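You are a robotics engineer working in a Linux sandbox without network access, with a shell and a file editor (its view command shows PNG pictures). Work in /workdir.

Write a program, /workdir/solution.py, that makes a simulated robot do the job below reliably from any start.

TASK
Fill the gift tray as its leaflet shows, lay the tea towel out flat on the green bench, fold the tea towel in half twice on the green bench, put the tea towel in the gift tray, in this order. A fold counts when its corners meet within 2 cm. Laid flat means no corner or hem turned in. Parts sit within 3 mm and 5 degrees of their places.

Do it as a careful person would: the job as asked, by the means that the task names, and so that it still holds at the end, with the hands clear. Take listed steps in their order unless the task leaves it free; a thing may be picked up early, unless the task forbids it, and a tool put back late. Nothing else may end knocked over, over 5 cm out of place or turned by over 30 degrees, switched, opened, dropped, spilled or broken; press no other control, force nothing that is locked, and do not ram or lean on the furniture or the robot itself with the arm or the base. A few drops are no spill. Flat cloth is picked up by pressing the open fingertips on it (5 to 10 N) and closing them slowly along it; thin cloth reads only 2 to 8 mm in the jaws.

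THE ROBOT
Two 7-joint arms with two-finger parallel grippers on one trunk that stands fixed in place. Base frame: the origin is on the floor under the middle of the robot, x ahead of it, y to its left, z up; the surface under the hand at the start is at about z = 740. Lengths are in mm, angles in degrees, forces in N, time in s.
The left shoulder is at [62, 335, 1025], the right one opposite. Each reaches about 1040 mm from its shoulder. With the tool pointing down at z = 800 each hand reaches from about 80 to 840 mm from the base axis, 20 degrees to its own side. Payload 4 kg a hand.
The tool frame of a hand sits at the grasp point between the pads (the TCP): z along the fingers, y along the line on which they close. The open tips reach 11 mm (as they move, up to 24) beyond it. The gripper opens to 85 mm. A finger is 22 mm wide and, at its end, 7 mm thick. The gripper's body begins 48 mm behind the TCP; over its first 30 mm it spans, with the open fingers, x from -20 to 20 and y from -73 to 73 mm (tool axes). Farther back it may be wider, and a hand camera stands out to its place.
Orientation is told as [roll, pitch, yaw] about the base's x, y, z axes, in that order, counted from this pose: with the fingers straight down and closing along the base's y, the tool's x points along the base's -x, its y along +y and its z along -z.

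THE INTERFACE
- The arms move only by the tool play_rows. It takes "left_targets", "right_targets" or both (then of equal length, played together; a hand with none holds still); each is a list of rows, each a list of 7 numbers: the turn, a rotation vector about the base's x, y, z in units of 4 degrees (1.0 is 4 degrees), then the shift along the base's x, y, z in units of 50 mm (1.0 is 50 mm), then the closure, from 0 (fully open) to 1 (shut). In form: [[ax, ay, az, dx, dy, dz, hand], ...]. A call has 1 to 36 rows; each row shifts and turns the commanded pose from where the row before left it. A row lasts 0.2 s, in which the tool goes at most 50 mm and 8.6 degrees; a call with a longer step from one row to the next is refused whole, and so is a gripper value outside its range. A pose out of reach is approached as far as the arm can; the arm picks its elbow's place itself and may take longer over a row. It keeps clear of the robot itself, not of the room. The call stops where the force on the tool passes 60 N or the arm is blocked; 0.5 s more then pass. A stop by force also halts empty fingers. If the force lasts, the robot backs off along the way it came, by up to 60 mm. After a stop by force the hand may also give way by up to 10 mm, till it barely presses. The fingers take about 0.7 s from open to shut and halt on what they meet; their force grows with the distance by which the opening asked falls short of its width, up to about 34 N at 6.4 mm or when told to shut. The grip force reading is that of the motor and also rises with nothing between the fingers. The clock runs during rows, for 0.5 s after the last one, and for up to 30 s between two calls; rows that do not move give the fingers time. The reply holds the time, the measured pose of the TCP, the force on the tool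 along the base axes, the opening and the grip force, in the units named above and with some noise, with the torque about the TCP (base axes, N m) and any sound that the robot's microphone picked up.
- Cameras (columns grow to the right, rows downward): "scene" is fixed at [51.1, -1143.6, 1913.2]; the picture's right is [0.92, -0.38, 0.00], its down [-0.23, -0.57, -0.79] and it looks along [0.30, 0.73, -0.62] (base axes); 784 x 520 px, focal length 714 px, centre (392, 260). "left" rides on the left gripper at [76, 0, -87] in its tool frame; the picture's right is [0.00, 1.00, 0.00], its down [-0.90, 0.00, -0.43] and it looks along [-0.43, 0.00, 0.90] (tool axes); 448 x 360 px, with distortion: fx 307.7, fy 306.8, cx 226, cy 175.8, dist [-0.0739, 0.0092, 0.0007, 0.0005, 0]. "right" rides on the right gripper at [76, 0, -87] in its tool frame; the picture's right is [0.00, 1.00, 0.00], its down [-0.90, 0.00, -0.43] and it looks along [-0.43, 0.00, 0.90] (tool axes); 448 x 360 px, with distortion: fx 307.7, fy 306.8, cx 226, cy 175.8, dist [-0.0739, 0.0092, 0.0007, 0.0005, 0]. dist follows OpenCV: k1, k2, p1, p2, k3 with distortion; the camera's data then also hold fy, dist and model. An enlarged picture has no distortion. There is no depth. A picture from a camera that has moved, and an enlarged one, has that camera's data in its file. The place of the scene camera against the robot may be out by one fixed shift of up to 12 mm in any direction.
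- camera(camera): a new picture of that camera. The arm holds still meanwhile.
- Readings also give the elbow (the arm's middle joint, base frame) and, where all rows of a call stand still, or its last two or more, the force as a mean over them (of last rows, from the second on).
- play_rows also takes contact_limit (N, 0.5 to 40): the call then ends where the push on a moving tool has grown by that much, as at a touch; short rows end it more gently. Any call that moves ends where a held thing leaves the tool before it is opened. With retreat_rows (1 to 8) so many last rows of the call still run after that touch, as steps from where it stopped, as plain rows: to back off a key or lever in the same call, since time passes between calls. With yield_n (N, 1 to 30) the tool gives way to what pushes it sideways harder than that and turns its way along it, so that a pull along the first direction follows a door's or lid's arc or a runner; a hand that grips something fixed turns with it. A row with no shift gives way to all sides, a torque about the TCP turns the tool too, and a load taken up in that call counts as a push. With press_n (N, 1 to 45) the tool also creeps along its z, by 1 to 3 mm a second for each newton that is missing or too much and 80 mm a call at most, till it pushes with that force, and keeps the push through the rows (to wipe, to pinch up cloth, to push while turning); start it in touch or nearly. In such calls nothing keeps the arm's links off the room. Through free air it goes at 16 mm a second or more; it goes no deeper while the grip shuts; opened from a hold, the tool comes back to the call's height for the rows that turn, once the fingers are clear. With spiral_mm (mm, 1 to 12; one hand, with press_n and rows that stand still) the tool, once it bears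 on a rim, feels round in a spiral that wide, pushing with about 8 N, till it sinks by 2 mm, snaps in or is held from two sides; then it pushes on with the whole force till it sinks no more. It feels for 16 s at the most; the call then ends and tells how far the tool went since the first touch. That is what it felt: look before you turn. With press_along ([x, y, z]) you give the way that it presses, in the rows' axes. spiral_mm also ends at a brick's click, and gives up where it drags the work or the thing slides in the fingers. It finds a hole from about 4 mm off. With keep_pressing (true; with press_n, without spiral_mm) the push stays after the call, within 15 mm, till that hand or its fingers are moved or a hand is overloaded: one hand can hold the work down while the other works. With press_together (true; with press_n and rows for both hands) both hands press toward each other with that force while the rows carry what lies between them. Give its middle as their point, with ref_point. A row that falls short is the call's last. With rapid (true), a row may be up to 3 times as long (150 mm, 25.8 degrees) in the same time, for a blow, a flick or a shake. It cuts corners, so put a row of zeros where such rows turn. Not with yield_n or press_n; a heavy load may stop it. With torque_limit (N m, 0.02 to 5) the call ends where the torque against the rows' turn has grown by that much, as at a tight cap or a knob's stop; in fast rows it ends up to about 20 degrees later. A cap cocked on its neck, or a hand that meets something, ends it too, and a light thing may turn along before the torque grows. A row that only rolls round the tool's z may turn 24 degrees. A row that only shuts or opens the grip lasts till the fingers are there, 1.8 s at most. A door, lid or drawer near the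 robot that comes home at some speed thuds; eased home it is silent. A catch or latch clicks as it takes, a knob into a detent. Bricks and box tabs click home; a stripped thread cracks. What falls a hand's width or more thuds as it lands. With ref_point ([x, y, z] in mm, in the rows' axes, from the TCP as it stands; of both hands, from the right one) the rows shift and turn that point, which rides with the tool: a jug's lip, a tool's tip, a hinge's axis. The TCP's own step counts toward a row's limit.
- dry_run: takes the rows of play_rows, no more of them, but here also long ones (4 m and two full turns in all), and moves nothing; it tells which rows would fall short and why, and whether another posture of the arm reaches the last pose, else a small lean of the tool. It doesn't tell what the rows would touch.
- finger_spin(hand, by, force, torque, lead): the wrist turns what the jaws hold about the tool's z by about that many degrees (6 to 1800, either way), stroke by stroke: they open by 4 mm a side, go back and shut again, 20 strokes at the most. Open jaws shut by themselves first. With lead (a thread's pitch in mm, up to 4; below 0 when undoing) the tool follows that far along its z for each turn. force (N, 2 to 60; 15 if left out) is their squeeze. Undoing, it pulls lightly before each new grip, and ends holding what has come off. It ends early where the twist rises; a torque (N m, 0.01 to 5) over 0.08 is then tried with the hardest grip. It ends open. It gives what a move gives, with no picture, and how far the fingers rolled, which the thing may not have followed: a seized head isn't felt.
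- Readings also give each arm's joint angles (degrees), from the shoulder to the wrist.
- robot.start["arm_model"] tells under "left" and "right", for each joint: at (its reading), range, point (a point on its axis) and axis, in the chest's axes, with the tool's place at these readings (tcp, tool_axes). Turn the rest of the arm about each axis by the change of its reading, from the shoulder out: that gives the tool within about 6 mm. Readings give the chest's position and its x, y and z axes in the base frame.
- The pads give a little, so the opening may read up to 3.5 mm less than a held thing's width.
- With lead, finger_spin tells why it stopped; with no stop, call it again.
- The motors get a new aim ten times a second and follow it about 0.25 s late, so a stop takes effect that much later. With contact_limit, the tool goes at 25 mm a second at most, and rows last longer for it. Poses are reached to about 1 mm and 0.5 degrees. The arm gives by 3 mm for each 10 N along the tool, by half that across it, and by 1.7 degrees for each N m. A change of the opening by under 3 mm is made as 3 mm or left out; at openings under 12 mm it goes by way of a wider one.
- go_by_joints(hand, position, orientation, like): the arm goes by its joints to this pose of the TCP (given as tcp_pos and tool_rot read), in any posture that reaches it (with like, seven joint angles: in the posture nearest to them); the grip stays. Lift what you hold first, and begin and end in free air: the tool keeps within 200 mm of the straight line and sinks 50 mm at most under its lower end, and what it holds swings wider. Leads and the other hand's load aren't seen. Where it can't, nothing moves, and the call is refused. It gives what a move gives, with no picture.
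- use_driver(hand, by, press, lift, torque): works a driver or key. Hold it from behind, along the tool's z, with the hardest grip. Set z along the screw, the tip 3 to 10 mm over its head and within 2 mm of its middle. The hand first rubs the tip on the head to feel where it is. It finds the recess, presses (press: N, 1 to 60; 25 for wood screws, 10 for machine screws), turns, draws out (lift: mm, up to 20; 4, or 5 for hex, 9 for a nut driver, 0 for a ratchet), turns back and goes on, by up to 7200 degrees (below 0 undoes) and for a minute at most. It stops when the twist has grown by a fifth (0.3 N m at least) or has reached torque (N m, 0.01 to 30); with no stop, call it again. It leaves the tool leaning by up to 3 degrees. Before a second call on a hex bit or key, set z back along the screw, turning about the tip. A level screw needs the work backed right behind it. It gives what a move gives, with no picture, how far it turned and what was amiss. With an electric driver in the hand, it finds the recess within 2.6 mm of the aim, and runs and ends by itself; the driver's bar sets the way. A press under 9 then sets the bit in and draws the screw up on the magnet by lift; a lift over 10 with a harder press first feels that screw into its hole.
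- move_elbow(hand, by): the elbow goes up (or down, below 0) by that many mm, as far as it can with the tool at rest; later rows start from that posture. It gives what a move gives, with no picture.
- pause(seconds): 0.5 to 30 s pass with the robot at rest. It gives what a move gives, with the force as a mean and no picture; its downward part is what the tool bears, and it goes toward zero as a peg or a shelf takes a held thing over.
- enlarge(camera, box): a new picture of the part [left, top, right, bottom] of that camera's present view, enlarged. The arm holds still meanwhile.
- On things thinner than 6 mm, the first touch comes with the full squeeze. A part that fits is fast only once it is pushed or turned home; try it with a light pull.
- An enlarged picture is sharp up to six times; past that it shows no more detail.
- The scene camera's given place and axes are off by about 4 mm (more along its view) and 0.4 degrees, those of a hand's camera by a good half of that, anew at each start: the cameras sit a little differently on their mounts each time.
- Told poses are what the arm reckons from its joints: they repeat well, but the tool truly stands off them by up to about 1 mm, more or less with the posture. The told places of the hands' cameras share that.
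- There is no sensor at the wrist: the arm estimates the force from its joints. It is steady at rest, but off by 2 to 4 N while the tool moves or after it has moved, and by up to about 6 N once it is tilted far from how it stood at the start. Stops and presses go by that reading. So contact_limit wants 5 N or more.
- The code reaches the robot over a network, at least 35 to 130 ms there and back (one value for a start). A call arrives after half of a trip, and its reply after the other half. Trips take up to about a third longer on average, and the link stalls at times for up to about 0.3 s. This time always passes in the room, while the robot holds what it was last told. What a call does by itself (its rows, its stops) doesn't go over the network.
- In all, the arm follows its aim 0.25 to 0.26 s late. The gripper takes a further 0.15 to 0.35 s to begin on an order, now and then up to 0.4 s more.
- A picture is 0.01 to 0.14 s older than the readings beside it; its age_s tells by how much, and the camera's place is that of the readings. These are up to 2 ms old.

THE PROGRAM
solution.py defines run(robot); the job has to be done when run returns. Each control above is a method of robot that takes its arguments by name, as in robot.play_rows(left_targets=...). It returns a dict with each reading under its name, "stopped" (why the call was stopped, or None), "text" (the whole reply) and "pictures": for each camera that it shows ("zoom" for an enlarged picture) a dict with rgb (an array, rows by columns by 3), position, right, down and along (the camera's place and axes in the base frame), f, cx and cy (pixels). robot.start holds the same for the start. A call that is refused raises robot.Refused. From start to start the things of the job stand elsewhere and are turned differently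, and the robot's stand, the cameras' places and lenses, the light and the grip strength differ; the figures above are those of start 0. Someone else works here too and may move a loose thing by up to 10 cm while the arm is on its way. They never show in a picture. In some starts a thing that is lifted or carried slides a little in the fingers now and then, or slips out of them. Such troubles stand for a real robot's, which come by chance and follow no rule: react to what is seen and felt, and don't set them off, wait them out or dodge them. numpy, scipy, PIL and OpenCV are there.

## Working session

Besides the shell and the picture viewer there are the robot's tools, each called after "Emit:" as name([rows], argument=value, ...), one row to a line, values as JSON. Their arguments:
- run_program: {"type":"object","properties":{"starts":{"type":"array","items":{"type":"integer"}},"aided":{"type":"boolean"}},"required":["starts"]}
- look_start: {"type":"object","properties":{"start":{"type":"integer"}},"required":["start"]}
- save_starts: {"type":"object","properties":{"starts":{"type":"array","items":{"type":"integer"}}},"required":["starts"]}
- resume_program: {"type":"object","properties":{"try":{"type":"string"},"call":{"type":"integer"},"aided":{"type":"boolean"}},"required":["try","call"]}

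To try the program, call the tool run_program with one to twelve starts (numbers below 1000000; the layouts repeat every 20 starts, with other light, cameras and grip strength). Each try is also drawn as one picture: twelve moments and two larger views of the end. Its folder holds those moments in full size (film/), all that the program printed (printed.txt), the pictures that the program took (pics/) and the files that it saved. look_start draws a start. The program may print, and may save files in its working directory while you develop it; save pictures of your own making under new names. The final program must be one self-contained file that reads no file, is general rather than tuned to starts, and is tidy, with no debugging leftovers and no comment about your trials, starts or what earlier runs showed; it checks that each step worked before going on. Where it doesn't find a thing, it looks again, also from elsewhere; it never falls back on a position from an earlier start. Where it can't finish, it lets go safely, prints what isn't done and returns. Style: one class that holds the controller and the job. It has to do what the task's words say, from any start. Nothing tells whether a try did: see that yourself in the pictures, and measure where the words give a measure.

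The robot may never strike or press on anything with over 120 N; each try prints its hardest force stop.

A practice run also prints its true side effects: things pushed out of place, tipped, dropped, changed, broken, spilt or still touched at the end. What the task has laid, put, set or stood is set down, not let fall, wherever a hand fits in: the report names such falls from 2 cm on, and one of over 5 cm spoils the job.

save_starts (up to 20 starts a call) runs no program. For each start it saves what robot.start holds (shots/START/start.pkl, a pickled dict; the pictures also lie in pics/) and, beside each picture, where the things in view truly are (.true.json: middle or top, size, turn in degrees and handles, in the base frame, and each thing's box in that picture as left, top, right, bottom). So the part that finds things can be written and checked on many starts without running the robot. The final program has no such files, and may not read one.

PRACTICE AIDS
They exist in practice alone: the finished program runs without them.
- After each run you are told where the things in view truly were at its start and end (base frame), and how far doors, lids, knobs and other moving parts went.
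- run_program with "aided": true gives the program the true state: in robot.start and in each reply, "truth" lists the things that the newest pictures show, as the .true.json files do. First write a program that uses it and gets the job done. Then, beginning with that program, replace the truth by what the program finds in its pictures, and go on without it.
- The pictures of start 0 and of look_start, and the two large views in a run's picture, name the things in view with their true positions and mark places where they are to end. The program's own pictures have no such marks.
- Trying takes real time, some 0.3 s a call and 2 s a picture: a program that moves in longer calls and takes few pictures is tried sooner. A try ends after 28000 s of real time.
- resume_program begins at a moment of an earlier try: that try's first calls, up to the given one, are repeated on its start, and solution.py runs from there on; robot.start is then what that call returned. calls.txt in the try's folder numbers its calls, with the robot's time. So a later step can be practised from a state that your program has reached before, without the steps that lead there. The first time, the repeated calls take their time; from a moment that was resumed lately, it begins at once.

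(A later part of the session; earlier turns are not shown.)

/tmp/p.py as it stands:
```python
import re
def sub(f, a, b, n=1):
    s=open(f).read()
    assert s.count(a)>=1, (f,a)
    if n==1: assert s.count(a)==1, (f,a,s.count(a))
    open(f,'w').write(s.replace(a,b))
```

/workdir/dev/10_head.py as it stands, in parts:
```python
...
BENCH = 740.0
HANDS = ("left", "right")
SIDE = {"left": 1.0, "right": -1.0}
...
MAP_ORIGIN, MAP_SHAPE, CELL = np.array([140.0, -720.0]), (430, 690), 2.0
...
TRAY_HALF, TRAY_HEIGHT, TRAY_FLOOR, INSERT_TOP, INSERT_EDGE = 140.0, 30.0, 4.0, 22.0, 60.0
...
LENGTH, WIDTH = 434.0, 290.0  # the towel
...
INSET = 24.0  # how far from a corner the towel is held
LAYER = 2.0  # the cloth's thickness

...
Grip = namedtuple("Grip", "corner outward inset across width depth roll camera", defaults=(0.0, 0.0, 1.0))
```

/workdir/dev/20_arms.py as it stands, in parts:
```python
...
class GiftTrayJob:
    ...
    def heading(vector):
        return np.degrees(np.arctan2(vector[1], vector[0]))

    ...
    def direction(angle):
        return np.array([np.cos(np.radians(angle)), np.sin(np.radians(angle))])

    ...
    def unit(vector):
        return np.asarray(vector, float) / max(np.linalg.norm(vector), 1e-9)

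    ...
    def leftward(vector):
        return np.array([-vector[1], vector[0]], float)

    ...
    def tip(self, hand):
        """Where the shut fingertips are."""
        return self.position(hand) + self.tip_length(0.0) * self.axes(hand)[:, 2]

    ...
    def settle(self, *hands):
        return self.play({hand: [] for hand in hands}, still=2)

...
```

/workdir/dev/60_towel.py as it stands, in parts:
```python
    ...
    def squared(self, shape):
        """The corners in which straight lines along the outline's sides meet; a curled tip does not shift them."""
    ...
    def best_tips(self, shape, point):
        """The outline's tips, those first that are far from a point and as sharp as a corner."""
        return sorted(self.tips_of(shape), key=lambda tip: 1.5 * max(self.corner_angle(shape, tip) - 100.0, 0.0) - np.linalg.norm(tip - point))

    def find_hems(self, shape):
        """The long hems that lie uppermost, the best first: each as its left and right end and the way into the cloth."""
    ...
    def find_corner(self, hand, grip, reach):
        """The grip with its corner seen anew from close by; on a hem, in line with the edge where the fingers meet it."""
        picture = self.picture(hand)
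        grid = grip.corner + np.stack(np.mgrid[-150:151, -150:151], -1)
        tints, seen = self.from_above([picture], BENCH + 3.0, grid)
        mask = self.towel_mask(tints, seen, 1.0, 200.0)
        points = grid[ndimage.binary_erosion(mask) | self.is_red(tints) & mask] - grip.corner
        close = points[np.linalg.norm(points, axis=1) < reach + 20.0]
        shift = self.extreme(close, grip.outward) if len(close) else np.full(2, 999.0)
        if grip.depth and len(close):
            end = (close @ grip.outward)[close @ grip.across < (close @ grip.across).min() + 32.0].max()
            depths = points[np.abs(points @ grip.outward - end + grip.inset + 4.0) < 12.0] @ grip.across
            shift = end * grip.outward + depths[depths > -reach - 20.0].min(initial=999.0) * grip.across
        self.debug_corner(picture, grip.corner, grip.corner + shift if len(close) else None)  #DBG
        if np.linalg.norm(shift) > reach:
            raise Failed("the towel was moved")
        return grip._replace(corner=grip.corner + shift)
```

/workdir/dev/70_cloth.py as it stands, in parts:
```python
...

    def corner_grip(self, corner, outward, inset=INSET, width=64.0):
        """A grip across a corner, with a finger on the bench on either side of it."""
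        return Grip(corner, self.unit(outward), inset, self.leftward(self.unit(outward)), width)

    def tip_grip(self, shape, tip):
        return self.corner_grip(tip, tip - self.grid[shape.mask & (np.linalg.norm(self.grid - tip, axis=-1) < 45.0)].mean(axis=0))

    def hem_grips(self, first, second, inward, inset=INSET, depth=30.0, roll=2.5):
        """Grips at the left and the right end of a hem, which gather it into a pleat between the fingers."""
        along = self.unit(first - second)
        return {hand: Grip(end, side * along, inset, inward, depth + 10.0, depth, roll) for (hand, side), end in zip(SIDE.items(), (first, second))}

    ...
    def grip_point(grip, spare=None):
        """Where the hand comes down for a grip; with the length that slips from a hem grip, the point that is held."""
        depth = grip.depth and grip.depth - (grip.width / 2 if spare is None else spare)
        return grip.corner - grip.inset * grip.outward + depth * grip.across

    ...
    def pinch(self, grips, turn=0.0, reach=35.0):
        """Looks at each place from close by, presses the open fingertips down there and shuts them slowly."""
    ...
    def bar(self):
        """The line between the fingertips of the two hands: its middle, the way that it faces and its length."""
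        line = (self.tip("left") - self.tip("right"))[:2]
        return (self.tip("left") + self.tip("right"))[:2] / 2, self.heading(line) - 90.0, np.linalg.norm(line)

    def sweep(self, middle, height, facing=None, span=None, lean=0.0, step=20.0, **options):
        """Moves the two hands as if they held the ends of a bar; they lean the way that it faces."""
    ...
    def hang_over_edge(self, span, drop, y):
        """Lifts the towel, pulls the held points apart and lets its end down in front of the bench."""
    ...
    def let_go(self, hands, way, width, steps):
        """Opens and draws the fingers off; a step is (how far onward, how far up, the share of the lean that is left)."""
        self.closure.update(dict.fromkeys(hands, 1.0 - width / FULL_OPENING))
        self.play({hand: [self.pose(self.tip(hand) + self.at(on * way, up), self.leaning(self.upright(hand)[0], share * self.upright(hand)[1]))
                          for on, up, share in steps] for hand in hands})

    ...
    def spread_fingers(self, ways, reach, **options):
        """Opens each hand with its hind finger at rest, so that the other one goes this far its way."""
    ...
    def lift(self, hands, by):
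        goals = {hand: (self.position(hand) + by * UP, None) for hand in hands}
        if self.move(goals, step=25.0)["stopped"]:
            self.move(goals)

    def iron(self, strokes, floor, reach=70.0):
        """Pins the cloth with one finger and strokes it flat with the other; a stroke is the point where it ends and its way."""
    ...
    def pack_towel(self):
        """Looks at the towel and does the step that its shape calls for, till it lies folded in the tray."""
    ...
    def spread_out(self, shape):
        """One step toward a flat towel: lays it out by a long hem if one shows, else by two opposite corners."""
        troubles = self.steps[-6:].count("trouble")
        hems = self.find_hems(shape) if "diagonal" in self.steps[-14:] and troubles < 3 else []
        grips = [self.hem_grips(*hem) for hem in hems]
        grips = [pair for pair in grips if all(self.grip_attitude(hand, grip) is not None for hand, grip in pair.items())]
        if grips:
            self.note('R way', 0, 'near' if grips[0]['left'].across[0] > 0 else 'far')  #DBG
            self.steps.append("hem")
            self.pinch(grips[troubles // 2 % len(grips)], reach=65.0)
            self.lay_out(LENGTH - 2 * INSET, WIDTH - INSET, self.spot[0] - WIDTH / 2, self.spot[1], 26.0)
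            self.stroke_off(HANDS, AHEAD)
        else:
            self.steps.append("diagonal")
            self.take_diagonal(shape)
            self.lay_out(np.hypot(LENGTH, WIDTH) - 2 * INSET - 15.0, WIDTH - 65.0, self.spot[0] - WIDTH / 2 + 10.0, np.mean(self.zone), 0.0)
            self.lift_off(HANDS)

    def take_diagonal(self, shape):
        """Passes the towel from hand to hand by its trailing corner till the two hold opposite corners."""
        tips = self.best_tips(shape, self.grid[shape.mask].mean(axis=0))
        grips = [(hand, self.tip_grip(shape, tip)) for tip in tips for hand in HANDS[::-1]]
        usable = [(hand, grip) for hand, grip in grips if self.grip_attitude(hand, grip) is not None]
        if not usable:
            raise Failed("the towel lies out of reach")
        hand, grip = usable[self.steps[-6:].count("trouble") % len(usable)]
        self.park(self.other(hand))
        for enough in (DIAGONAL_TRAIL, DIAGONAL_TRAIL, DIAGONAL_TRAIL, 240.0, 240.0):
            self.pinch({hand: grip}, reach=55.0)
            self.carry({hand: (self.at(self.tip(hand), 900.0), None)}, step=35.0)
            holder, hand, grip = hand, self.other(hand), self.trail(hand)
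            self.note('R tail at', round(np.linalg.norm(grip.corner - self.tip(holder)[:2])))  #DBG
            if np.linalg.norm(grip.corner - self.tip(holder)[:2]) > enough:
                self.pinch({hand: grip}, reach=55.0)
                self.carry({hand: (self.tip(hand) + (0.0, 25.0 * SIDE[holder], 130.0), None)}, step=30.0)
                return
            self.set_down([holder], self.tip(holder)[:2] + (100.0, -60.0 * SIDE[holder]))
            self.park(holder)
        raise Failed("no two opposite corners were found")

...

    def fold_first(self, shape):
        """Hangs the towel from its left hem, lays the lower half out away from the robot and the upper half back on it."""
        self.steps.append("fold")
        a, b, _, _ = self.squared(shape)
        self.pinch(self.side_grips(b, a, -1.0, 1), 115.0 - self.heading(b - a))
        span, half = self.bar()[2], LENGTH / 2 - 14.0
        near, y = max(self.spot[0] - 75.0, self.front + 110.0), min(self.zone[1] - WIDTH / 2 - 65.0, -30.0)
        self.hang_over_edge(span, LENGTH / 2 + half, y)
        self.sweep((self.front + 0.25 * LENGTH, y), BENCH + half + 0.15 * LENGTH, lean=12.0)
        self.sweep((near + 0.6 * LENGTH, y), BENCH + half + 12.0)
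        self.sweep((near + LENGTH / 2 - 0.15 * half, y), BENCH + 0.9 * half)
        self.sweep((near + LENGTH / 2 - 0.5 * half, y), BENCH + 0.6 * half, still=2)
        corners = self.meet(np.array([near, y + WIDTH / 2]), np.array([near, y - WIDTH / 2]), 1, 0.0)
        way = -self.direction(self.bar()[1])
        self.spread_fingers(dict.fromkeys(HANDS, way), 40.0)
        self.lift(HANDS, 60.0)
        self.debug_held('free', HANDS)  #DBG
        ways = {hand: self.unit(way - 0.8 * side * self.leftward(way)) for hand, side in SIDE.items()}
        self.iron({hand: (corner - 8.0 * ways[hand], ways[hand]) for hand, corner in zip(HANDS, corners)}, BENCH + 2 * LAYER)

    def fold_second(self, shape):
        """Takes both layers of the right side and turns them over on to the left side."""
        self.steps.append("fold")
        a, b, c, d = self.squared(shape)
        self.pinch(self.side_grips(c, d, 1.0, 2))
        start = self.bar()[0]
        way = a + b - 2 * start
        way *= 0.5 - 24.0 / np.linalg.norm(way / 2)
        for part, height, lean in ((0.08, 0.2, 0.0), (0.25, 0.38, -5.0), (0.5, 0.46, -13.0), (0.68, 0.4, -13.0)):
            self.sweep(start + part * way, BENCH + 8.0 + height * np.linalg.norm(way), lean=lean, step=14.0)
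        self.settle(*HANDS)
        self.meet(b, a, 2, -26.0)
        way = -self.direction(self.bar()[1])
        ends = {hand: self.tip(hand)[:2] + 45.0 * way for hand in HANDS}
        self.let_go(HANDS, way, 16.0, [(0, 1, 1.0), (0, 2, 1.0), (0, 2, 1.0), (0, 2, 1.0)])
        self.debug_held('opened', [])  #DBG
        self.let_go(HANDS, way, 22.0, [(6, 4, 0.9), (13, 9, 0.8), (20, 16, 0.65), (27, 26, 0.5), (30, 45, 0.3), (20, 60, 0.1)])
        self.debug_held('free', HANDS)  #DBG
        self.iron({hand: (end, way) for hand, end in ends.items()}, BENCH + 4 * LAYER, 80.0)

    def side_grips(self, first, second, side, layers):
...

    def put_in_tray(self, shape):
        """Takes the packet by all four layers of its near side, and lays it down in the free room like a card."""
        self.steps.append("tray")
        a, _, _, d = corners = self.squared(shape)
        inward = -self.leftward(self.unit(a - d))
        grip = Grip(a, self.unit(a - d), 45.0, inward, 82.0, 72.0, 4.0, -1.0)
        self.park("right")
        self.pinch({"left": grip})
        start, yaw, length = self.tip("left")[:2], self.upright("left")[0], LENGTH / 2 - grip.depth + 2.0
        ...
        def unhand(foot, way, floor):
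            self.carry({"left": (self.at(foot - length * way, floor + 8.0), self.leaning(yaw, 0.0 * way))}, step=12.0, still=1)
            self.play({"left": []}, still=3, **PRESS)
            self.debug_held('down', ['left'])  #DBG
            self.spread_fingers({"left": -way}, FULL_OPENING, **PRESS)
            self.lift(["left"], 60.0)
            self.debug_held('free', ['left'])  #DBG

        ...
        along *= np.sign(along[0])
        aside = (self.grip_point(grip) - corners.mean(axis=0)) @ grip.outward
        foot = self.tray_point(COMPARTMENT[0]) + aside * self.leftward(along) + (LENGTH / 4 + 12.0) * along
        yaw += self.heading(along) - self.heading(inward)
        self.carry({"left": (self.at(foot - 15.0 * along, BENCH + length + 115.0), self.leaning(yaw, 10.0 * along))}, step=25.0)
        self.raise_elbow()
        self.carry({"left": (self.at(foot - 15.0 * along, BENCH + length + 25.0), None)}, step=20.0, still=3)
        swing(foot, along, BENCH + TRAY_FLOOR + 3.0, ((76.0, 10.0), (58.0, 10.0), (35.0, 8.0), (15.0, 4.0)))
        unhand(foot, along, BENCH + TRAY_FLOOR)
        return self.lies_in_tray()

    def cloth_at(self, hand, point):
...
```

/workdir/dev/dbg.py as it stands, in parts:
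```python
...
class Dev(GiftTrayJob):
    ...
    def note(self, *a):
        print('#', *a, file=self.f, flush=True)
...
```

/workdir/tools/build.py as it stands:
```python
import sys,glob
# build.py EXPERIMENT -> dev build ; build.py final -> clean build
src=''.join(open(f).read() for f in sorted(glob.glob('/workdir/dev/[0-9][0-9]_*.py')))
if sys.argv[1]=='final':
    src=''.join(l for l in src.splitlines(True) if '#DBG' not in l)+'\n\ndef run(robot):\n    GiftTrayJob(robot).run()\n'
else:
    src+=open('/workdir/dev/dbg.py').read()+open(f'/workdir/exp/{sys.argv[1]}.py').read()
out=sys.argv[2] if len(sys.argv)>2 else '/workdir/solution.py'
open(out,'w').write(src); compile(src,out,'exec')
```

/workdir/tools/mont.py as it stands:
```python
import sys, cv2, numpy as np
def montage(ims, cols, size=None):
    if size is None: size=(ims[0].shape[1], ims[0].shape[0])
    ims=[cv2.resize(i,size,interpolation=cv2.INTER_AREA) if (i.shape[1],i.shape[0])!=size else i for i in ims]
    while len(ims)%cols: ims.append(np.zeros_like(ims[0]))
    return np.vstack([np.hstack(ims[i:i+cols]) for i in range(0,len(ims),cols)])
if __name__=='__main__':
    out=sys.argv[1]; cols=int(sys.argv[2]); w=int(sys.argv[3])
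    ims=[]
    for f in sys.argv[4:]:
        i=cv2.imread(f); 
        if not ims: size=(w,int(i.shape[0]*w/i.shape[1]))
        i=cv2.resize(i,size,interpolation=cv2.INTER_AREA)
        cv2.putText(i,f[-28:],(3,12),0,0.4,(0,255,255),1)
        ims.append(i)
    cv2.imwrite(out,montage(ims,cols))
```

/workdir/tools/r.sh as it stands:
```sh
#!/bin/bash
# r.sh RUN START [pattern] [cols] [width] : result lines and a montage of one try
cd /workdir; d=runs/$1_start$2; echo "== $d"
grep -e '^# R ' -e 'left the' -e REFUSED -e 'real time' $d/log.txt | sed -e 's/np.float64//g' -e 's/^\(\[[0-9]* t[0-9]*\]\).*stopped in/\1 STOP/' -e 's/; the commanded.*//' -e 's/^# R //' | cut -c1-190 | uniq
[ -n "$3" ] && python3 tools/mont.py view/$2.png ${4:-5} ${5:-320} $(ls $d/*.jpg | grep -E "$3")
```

```bash
cd /workdir; cp dev/70_cloth.py old/70_b087.py; cp dev/60_towel.py old/60_b087.py; cat > /tmp/e1.py <<'E'
exec(open('/tmp/p.py').read())
F='dev/70_cloth.py'
s=open(F).read()
i=s.index('    def fold_first(self, shape):'); k=s.index('    def put_in_tray(self, shape):')
s=s[:i]+'''    def fold_first(self, shape):
        """Hangs the towel from its left hem, lays the lower half out away from the robot and the upper half back on it."""
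        self.steps.append("fold")
        a, b, _, _ = self.squared(shape)
        self.pinch(self.side_grips(b, a, -1.0, 1), 115.0 - self.heading(b - a))
        span, half = self.bar()[2], LENGTH / 2 - 22.0
        near, y = max(self.spot[0] - 75.0, self.front + 110.0), min(self.zone[1] - WIDTH / 2 - 65.0, -30.0)
        self.hang_over_edge(span, LENGTH / 2 + half, y)
        self.sweep((self.front + 0.25 * LENGTH, y), BENCH + half + 0.15 * LENGTH, lean=12.0)
        self.sweep((near + 0.6 * LENGTH, y), BENCH + half + 12.0)
        self.sweep((near + LENGTH / 2 - 0.15 * half, y), BENCH + 0.9 * half)
        self.sweep((near + LENGTH / 2 - 0.5 * half, y), BENCH + 0.6 * half, still=2)
        corners = self.meet((np.array([near, y + WIDTH / 2]), np.array([near, y - WIDTH / 2])), -1.0, 1, 0.0)
        way = -self.direction(self.bar()[1])
        self.spread_fingers(dict.fromkeys(HANDS, way), 48.0)
        self.lift(HANDS, 60.0)
        self.debug_held('free', HANDS)  #DBG
        ways = {hand: self.unit(way - 0.7 * side * self.leftward(way)) for hand, side in SIDE.items()}
        self.iron({hand: (corner - 10.0 * ways[hand], ways[hand]) for hand, corner in zip(HANDS, corners)}, BENCH + 2 * LAYER)

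    def fold_second(self, shape):
        """Takes both layers of the right side, with the left hand at the hems, and turns them over on to the left side."""
        self.steps.append("fold")
        a, b, c, d = self.squared(shape)
        self.pinch(self.side_grips(d, c, -1.0, 2))
        start = self.bar()[0]
        way = a + b - 2 * start
        way *= 0.5 - 24.0 / np.linalg.norm(way / 2)
        for part, height, lean in ((0.08, 0.2, 0.0), (0.25, 0.38, 5.0), (0.5, 0.46, 13.0), (0.68, 0.4, 13.0)):
            self.sweep(start + part * way, BENCH + 8.0 + height * np.linalg.norm(way), lean=lean, step=14.0)
        self.settle(*HANDS)
        self.meet((a, b), 1.0, 2, 26.0)
        way = self.direction(self.bar()[1])
        ends = {hand: self.tip(hand)[:2] + 42.0 * way for hand in HANDS}
        self.let_go(HANDS, way, 16.0, [(0, 1, 1.0), (0, 2, 1.0), (0, 2, 1.0), (0, 2, 1.0)])
        self.let_go(HANDS, way, 22.0, [(6, 4, 0.9), (13, 9, 0.8), (20, 16, 0.65), (27, 26, 0.5), (30, 45, 0.3), (20, 60, 0.1)])
        self.debug_held('free', HANDS)  #DBG
        self.iron({hand: (end, way) for hand, end in ends.items()}, BENCH + 4 * LAYER, 80.0)

    def side_grips(self, first, second, side, layers):
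        """Grips for the ends of a side, with the cloth to the left (1) or the right (-1) of the way from the second to the first."""
        inward = side * self.leftward(self.unit(first - second))
        return self.hem_grips(first, second, inward, 14.0 + 4.0 * layers, 30.0 + 10.0 * layers, 1.0 + layers)

    def meet(self, corners, side, layers, lean):
        """Brings the held side down on the side that lies on the bench, whose corners are sought anew on the way. Gives these."""
        span, floor = self.bar()[2], BENCH + 4 * layers * LAYER - 1.0
        spare, aside = OVERLAY[layers]
        for reach, inside, height in ((70.0, 35.0, 45.0), (30.0, 10.0, 15.0), (30.0, 0.0, 0.0), (30.0, 0.0, 0.0)):
            corners = [self.find_corner(hand, mate._replace(depth=16.0), reach).corner for hand, mate in self.side_grips(*corners, side, layers).items()]
            mates = self.side_grips(*corners, side, layers)
            left, right = (self.grip_point(mate, spare - inside / layers) + aside * mates["left"].outward for mate in mates.values())
            self.note('R meet', np.round(corners).tolist(), (left - self.tip('left')[:2]).round(), (right - self.tip('right')[:2]).round())  #DBG
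            self.sweep((left + right) / 2, floor + height, self.heading(left - right) - 90.0, min(np.linalg.norm(left - right), span), lean, 11.0, still=2)
        self.debug_held(f'down mates {corners[0].round()} {corners[1].round()}', HANDS)  #DBG
        return corners

'''+s[k:]
open(F,'w').write(s)
sub('dev/10_head.py','LAYER = 2.0','''# For one and for two layers: how far the held side is laid onward and toward the left hand, as bends take up cloth.
OVERLAY = {1: (3.0, 6.0), 2: (3.0, 0.0)}
LAYER = 2.0''')
sub('dev/60_towel.py','(close @ grip.across).min() + 32.0]','(close @ grip.across).min() + grip.depth]')
sub(F,'''        unhand(foot, along, BENCH + TRAY_FLOOR)
''','''        unhand(foot, along, BENCH + TRAY_FLOOR)
        self.iron({"left": (foot - (length + 68.0) * along + 12.0 * self.leftward(along), -along)}, BENCH + TRAY_FLOOR + 4 * LAYER, 80.0)
''')
sub(F,'''        troubles = self.steps[-6:].count("trouble")
        hems = self.find_hems(shape) if "diagonal" in self.steps[-14:] and troubles < 3 else []
''','''        troubles = self.steps[-6:].count("trouble")
        done = [step for step in self.steps if step != "trouble"]
        patience = 12 if shape.mask.sum() * CELL ** 2 > 0.75 * LENGTH * WIDTH else 3
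        hems = self.find_hems(shape) if "diagonal" in done[-patience:] and troubles < 3 else []
''')
sub(F,'''            self.steps.append("diagonal")
            self.take_diagonal(shape)
''','''            layered = done[-1:] in (["fold"], ["tray"]) or done[-1:] == ["diagonal"] and troubles != 2
            self.steps.append("diagonal")
            self.take_diagonal(shape, layered)
''')
sub(F,'''    def take_diagonal(self, shape):
        """Passes the towel from hand to hand by its trailing corner till the two hold opposite corners."""
        tips = self.best_tips(shape, self.grid[shape.mask].mean(axis=0))
        grips = [(hand, self.tip_grip(shape, tip)) for tip in tips for hand in HANDS[::-1]]
''','''    def take_diagonal(self, shape, layered):
        """Passes the towel from hand to hand by its trailing corner till the two hold opposite corners.

        A towel that lies in layers is first taken by its top layer alone, so that it falls open.
        """
        tips = shape.corners[[0, 3, 1, 2]] if layered else self.best_tips(shape, self.grid[shape.mask].mean(axis=0))
        grips = [(hand, self.tip_grip(shape, tip, *((46.0, 44.0) if layered else ()))) for tip in tips for hand in HANDS[::-1]]
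''')
sub(F,'''    def corner_grip(self, corner, outward, inset=INSET, width=64.0):
        """A grip across a corner, with a finger on the bench on either side of it."""
        return Grip(corner, self.unit(outward), inset, self.leftward(self.unit(outward)), width)

    def tip_grip(self, shape, tip):
        return self.corner_grip(tip, tip - self.grid[shape.mask & (np.linalg.norm(self.grid - tip, axis=-1) < 45.0)].mean(axis=0))
''','''    def tip_grip(self, shape, tip, inset=INSET, width=64.0):
        """A grip across a tip of the outline; by default with a finger on the bench on either side of it."""
        outward = self.unit(tip - self.grid[shape.mask & (np.linalg.norm(self.grid - tip, axis=-1) < 45.0)].mean(axis=0))
        return Grip(tip, outward, inset, self.leftward(outward), width)
''')
E
python3 /tmp/e1.py; cat > exp/m10.py <<'E'
def experiment(j):
    j.quick('7'); j.steps+=['diagonal','hem']; j.plan_bench=lambda: None
    real=j.view_towel
    class Stop(Exception): pass
    def view():
        if time.time()-j.t0>900: raise Stop()
        return real()
    j.view_towel=view
    try: j.pack_towel()
    except Stop: pass
    j.note('R END',j.true_line())
E
python3 tools/build.py m10; python3 tools/check.py | grep -v 'unused local'; head -5 runs/079_start7/log.txt | cut -c1-200; grep -n "resum\|from" runs/079_start7/calls.txt | head -3; grep "R STATE" runs/079_start7/log.txt runs/071_start7/log.txt
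```

```text
undefined attrs {'__dict__', 'shots'}
unused methods {'run'}
unused attrs {'variant'}
unused globals {'closeup', 'json'}
[3 t373]  L p[300.2 100.8 859.7] a[90 0 0] F[2.4 -0.7 -0.2] o84.8 g0.0 j3=-14 j7=38 ey=255 R p[308.2 -298.8 860.1] a[-90 0 0] F[-1.0 1.1 0.2] o85.2 g0.1 j3=-45 j7=59 ey=-396 
[4 t375]  L p[300.8 101.2 999.9] a[90 0 0] F[2.6 1.3 0.1] o84.8 g0.1 j3=-16 j7=44 ey=311 R p[308.3 -299.1 1000.4] a[-90 0 0] F[0.7 -0.4 -1.6] o85.2 g0.0 j3=-49 j7=91 ey=-299 
[5 t376]  L p[450.1 240.1 1109.6] a[90 0 0] F[2.0 0.0 0.1] o84.8 g0.0 j3=-4 j7=76 ey=321 R p[469.6 -168.9 1109.5] a[-90 0 0] F[-0.9 -1.2 -0.3] o85.2 g0.0 j3=-54 j7=51 ey=-371 
[6 t378] go_by_joints {'hand': 'left', 'position': [450.0, 240.0, 1110.0], 'orientation': [0.0, 0.0, 90.0], 'like': [22.0, 11.0, 12.0, 84.0, -2.0, 85.0, 77.0]} L p[451.0 239.3 1109.7] a[90 0 0] F[1.4 
[7 t381] go_by_joints {'hand': 'right', 'position': [470.0, -170.0, 1110.0], 'orientation': [0.0, 0.0, -90.0], 'like': [24.0, 16.0, 0.0, 78.0, 0.0, 86.0, 66.0]} R p[469.9 -169.7 1110.4] a[-90 0 0] F[-
runs/079_start7/log.txt:# R STATE 19 394 folds s ['smooth']
```

Emit:
resume_program(try="015_start7", call=294, aided=true)

```text
start 7: the program ran to its end; ended at 568 s after 152 calls; force stops 0; side effects: none; picture: runs/088_start7/film.png
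truly, at the start (base frame, mm): gift tray middle [419.0, 304.0, 755.0], turned -96.0 degrees; candle tin middle [538.0, 96.0, 761.0], turned -69.0 degrees; match jar middle [608.0, 135.0, 769.0], turned -74.0 degrees; beeswax votive middle [452.0, 69.0, 765.0], turned 117.0 degrees; tin lid middle [286.0, 15.0, 746.0], turned -87.0 degrees; jar cork middle [370.0, 39.0, 751.0], turned 32.0 degrees; tea towel middle [380.0, -123.0, 761.0], its own corners [[476.0, -21.0, 751.0], [485.0, -76.0, 746.0], [312.0, -248.0, 741.0], [407.0, -42.0, 762.0]], 21% lying open; green bench top [588.0, -244.0, 740.0], turned -90.0 degrees; gift tray top [422.0, 342.0, 744.0], turned -96.0 degrees; gift tray leaflet middle [761.0, 136.0, 873.0], turned -94.0 degrees
truly, at the end (base frame, mm): gift tray middle [419.0, 304.0, 755.0], turned -96.0 degrees; candle tin middle [491.0, 201.0, 769.0], turned -69.0 degrees; match jar middle [406.0, 209.0, 777.0], turned -74.0 degrees; beeswax votive middle [325.0, 217.0, 773.0], turned 117.0 degrees; tin lid middle [491.0, 201.0, 787.0], turned -87.0 degrees; jar cork middle [406.0, 209.0, 808.0], turned 32.0 degrees; tea towel middle [447.0, 340.0, 752.0], its own corners [[353.0, 421.0, 745.0], [371.0, 415.0, 746.0], [374.0, 416.0, 745.0], [335.0, 402.0, 745.0]], 26% lying open; green bench top [588.0, -244.0, 740.0], turned -90.0 degrees; gift tray top [423.0, 342.0, 744.0], turned -96.0 degrees; yellow t-shirt middle [472.0, -568.0, 775.0], its own corners (two of the hem, then the upper outer ends) [[392.0, -564.0, 743.0], [468.0, -546.0, 742.0], [490.0, -667.0, 741.0], [412.0, -496.0, 743.0]], the middle of its top edge [565.0, -621.0, 742.0], 17% lying open; folded yellow t-shirt middle [460.0, -835.0, 771.0], turned -89.0 degrees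; folded yellow t-shirt middle [457.0, -832.0, 750.0], turned -91.0 degrees; gift tray leaflet middle [761.0, 136.0, 873.0], turned -94.0 degrees
```

```bash
cd /workdir; tools/r.sh 088 7 'pinched|down|free|ironed' 6 320 | cut -c1-200; grep -c "meet the other" runs/088_start7/log.txt
```

```text
== runs/088_start7
view TRUE [[301,116,741],[584,106,747],[586,-319,741],[297,-315,741]] open 0.98 top 750 d [283,289,431,425,520,510]
folded? 0 [431. 289. 435. 288.] gaps [7. 7. 2. 3.] 1.007 [1.0, 1.0, 1.0, 1.0]
STATE 4 378 folds s ['diagonal', 'hem', 'smooth']
[9 t388] STOP row 3 (left hand): the held thing left the tool
ironed 12 [70.3, 70.3] [[559, 73, 791], [560, -281, 793]] TRUE [[299,113,741],[588,114,747],[601,-319,741],[306,-321,741]] open 1.0 top 748 d [289,295,434,433,527,518]
view TRUE [[299,113,741],[588,114,747],[601,-319,741],[306,-321,741]] open 1.0 top 748 d [289,295,434,433,527,518]
folded? 0 [434. 293. 437. 289.] gaps [7. 3. 3. 2.] 1.009 [1.0, 1.0, 1.0, 1.0]
STATE 16 393 folds 0 ['diagonal', 'hem', 'smooth']
pinched 26 [2.9, 2.4] [[575, 89, 741], [320, 88, 741]] TRUE [[300,88,741],[582,90,741],[604,-306,741],[310,-309,741]] open 0.97 top 758 d [282,294,397,397,498,483]
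stretched 255 30 [] [] TRUE [[389,-214,1192],[390,67,1191],[404,86,792],[373,-203,790]] open 0.07 top 1208 d [281,291,402,400,500,484]
meet [[375.0, 88.0], [375.0, -209.0]] [-52.  14.] [-51.   9.]
meet [[375.0, 88.0], [375.0, -211.0]] [-25.   3.] [-25.  -5.]
meet [[375.0, 89.0], [375.0, -204.0]] [-9.  5.] [-10.   3.]
meet [[370.0, 89.0], [378.0, -188.0]] [-5.  2.] [ 2. 16.]
down mates [370.  89.] [ 378. -188.] 50 [2.9, 2.4] [[407, 78, 747], [414, -163, 748]] TRUE [[414,-184,748],[407,83,747],[364,90,741],[382,-204,751]] open 0.51 top 764 d [267,295,38,44,279,28
free 54 [48.0, 48.0] [[384, 78, 805], [392, -164, 805]] TRUE [[410,-189,743],[395,88,743],[363,91,741],[382,-204,751]] open 0.52 top 761 d [277,296,33,32,284,292]
[59 t452] STOP row 3 (right hand): the held thing left the tool
ironed 62 [70.0, 69.6] [[413, 58, 793], [419, -155, 794]] TRUE [[388,-205,744],[353,82,742],[345,80,741],[363,-214,755]] open 0.51 top 759 d [289,295,29,8,288,296]
view TRUE [[388,-205,744],[353,82,742],[345,80,741],[363,-214,755]] open 0.51 top 759 d [289,295,29,8,288,296]
folded? 1 [301. 217. 298. 204.] gaps [6. 3. 4. 5.] 1.011 [0.99, 0.99, 0.99, 0.84]
STATE 66 460 folds 1 ['hem', 'smooth', 'fold']
again [(6.0, 3.8)] [(4.0, 25.2)]
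pinched 78 [4.0, 13.9] [[383, -172, 743], [541, -161, 741]] TRUE [[380,-173,743],[349,74,742],[341,72,741],[369,-174,763]] open 0.45 top 767 d [249,249,23,8,248,250]
meet [[340.0, 80.0], [559.0, 94.0]] [-12.  49.] [ 3. 50.]
meet [[340.0, 79.0], [559.0, 92.0]] [-8. 10.] [ 7. 11.]
meet [[340.0, 80.0], [558.0, 92.0]] [-7.  5.] [7. 5.]
meet [[338.0, 74.0], [558.0, 90.0]] [-8. -5.] [ 7. -2.]
down mates [338.  74.] [558.  90.] 97 [4.0, 4.3] [[371, 29, 754], [532, 41, 756]] TRUE [[369,29,754],[347,66,742],[339,64,741],[357,37,772]] open 0.26 top 780 d [45,45,23,8,48,43]
free 101 [22.1, 21.6] [[369, 49, 817], [530, 62, 818]] TRUE [[364,41,763],[345,66,744],[339,65,741],[346,55,771]] open 0.26 top 771 d [37,32,24,7,41,29]
[106 t506] STOP row 3 (left hand): the held thing left the tool
ironed 109 [80.4, 80.0] [[372, 25, 792], [533, 40, 793]] TRUE [[366,80,753],[344,78,744],[338,76,741],[340,73,747]] open 0.27 top 763 d [24,7,28,7,31,7]
view TRUE [[366,80,753],[344,78,744],[338,76,741],[340,73,747]] open 0.27 top 763 d [24,7,28,7,31,7]
folded? 2 [152. 214. 152. 220.] gaps [5. 7. 1. 4.] 1.014 [0.98, 0.97, 0.99, 1.0]
STATE 113 515 folds 2 ['smooth', 'fold', 'fold']
pinched 123 [10.8] [[407, 44, 743]] TRUE [[404,85,775],[391,75,751],[398,76,743],[386,74,763]] open 0.22 top 781 d [29,23,24,11,34,13]
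behind 35 379 TRUE [[437,89,818],[414,77,795],[422,80,785],[415,78,809]] open 0.2 top 826 d [35,25,26,13,37,14]
packet 130 [10.0] [[523, 54, 1003]] TRUE [[538,97,1029],[508,86,1011],[512,88,1000],[513,87,1027]] open 0.09 top 1043 d [37,27,27,12,40,17]
down 141 [10.0] [[401, 368, 749]] TRUE [[418,408,780],[391,404,753],[398,404,745],[391,403,770]] open 0.22 top 788 d [38,26,29,11,41,17]
free 144 [85.2] [[362, 372, 790]] TRUE [[372,412,763],[376,412,746],[375,412,745],[372,402,745]] open 0.25 top 775 d [17,10,21,1,18,11]
ironed 150 [80.8] [[377, 383, 794]] TRUE [[353,421,745],[371,415,746],[374,416,745],[335,402,745]] open 0.26 top 774 d [19,41,26,3,22,38]
view TRUE [[353,421,745],[371,415,746],[374,416,745],[335,402,745]] open 0.26 top 774 d [19,41,26,3,22,38]
in tray 1.0 1.16 [[-74.0, -84.0], [-86.0, 119.0], [69.0, 144.0], [81.0, -87.0]]
END TRUE [[353,421,745],[371,415,746],[374,416,745],[335,402,745]] open 0.26 top 774 d [19,41,26,3,22,38]
# real time 793
0
```

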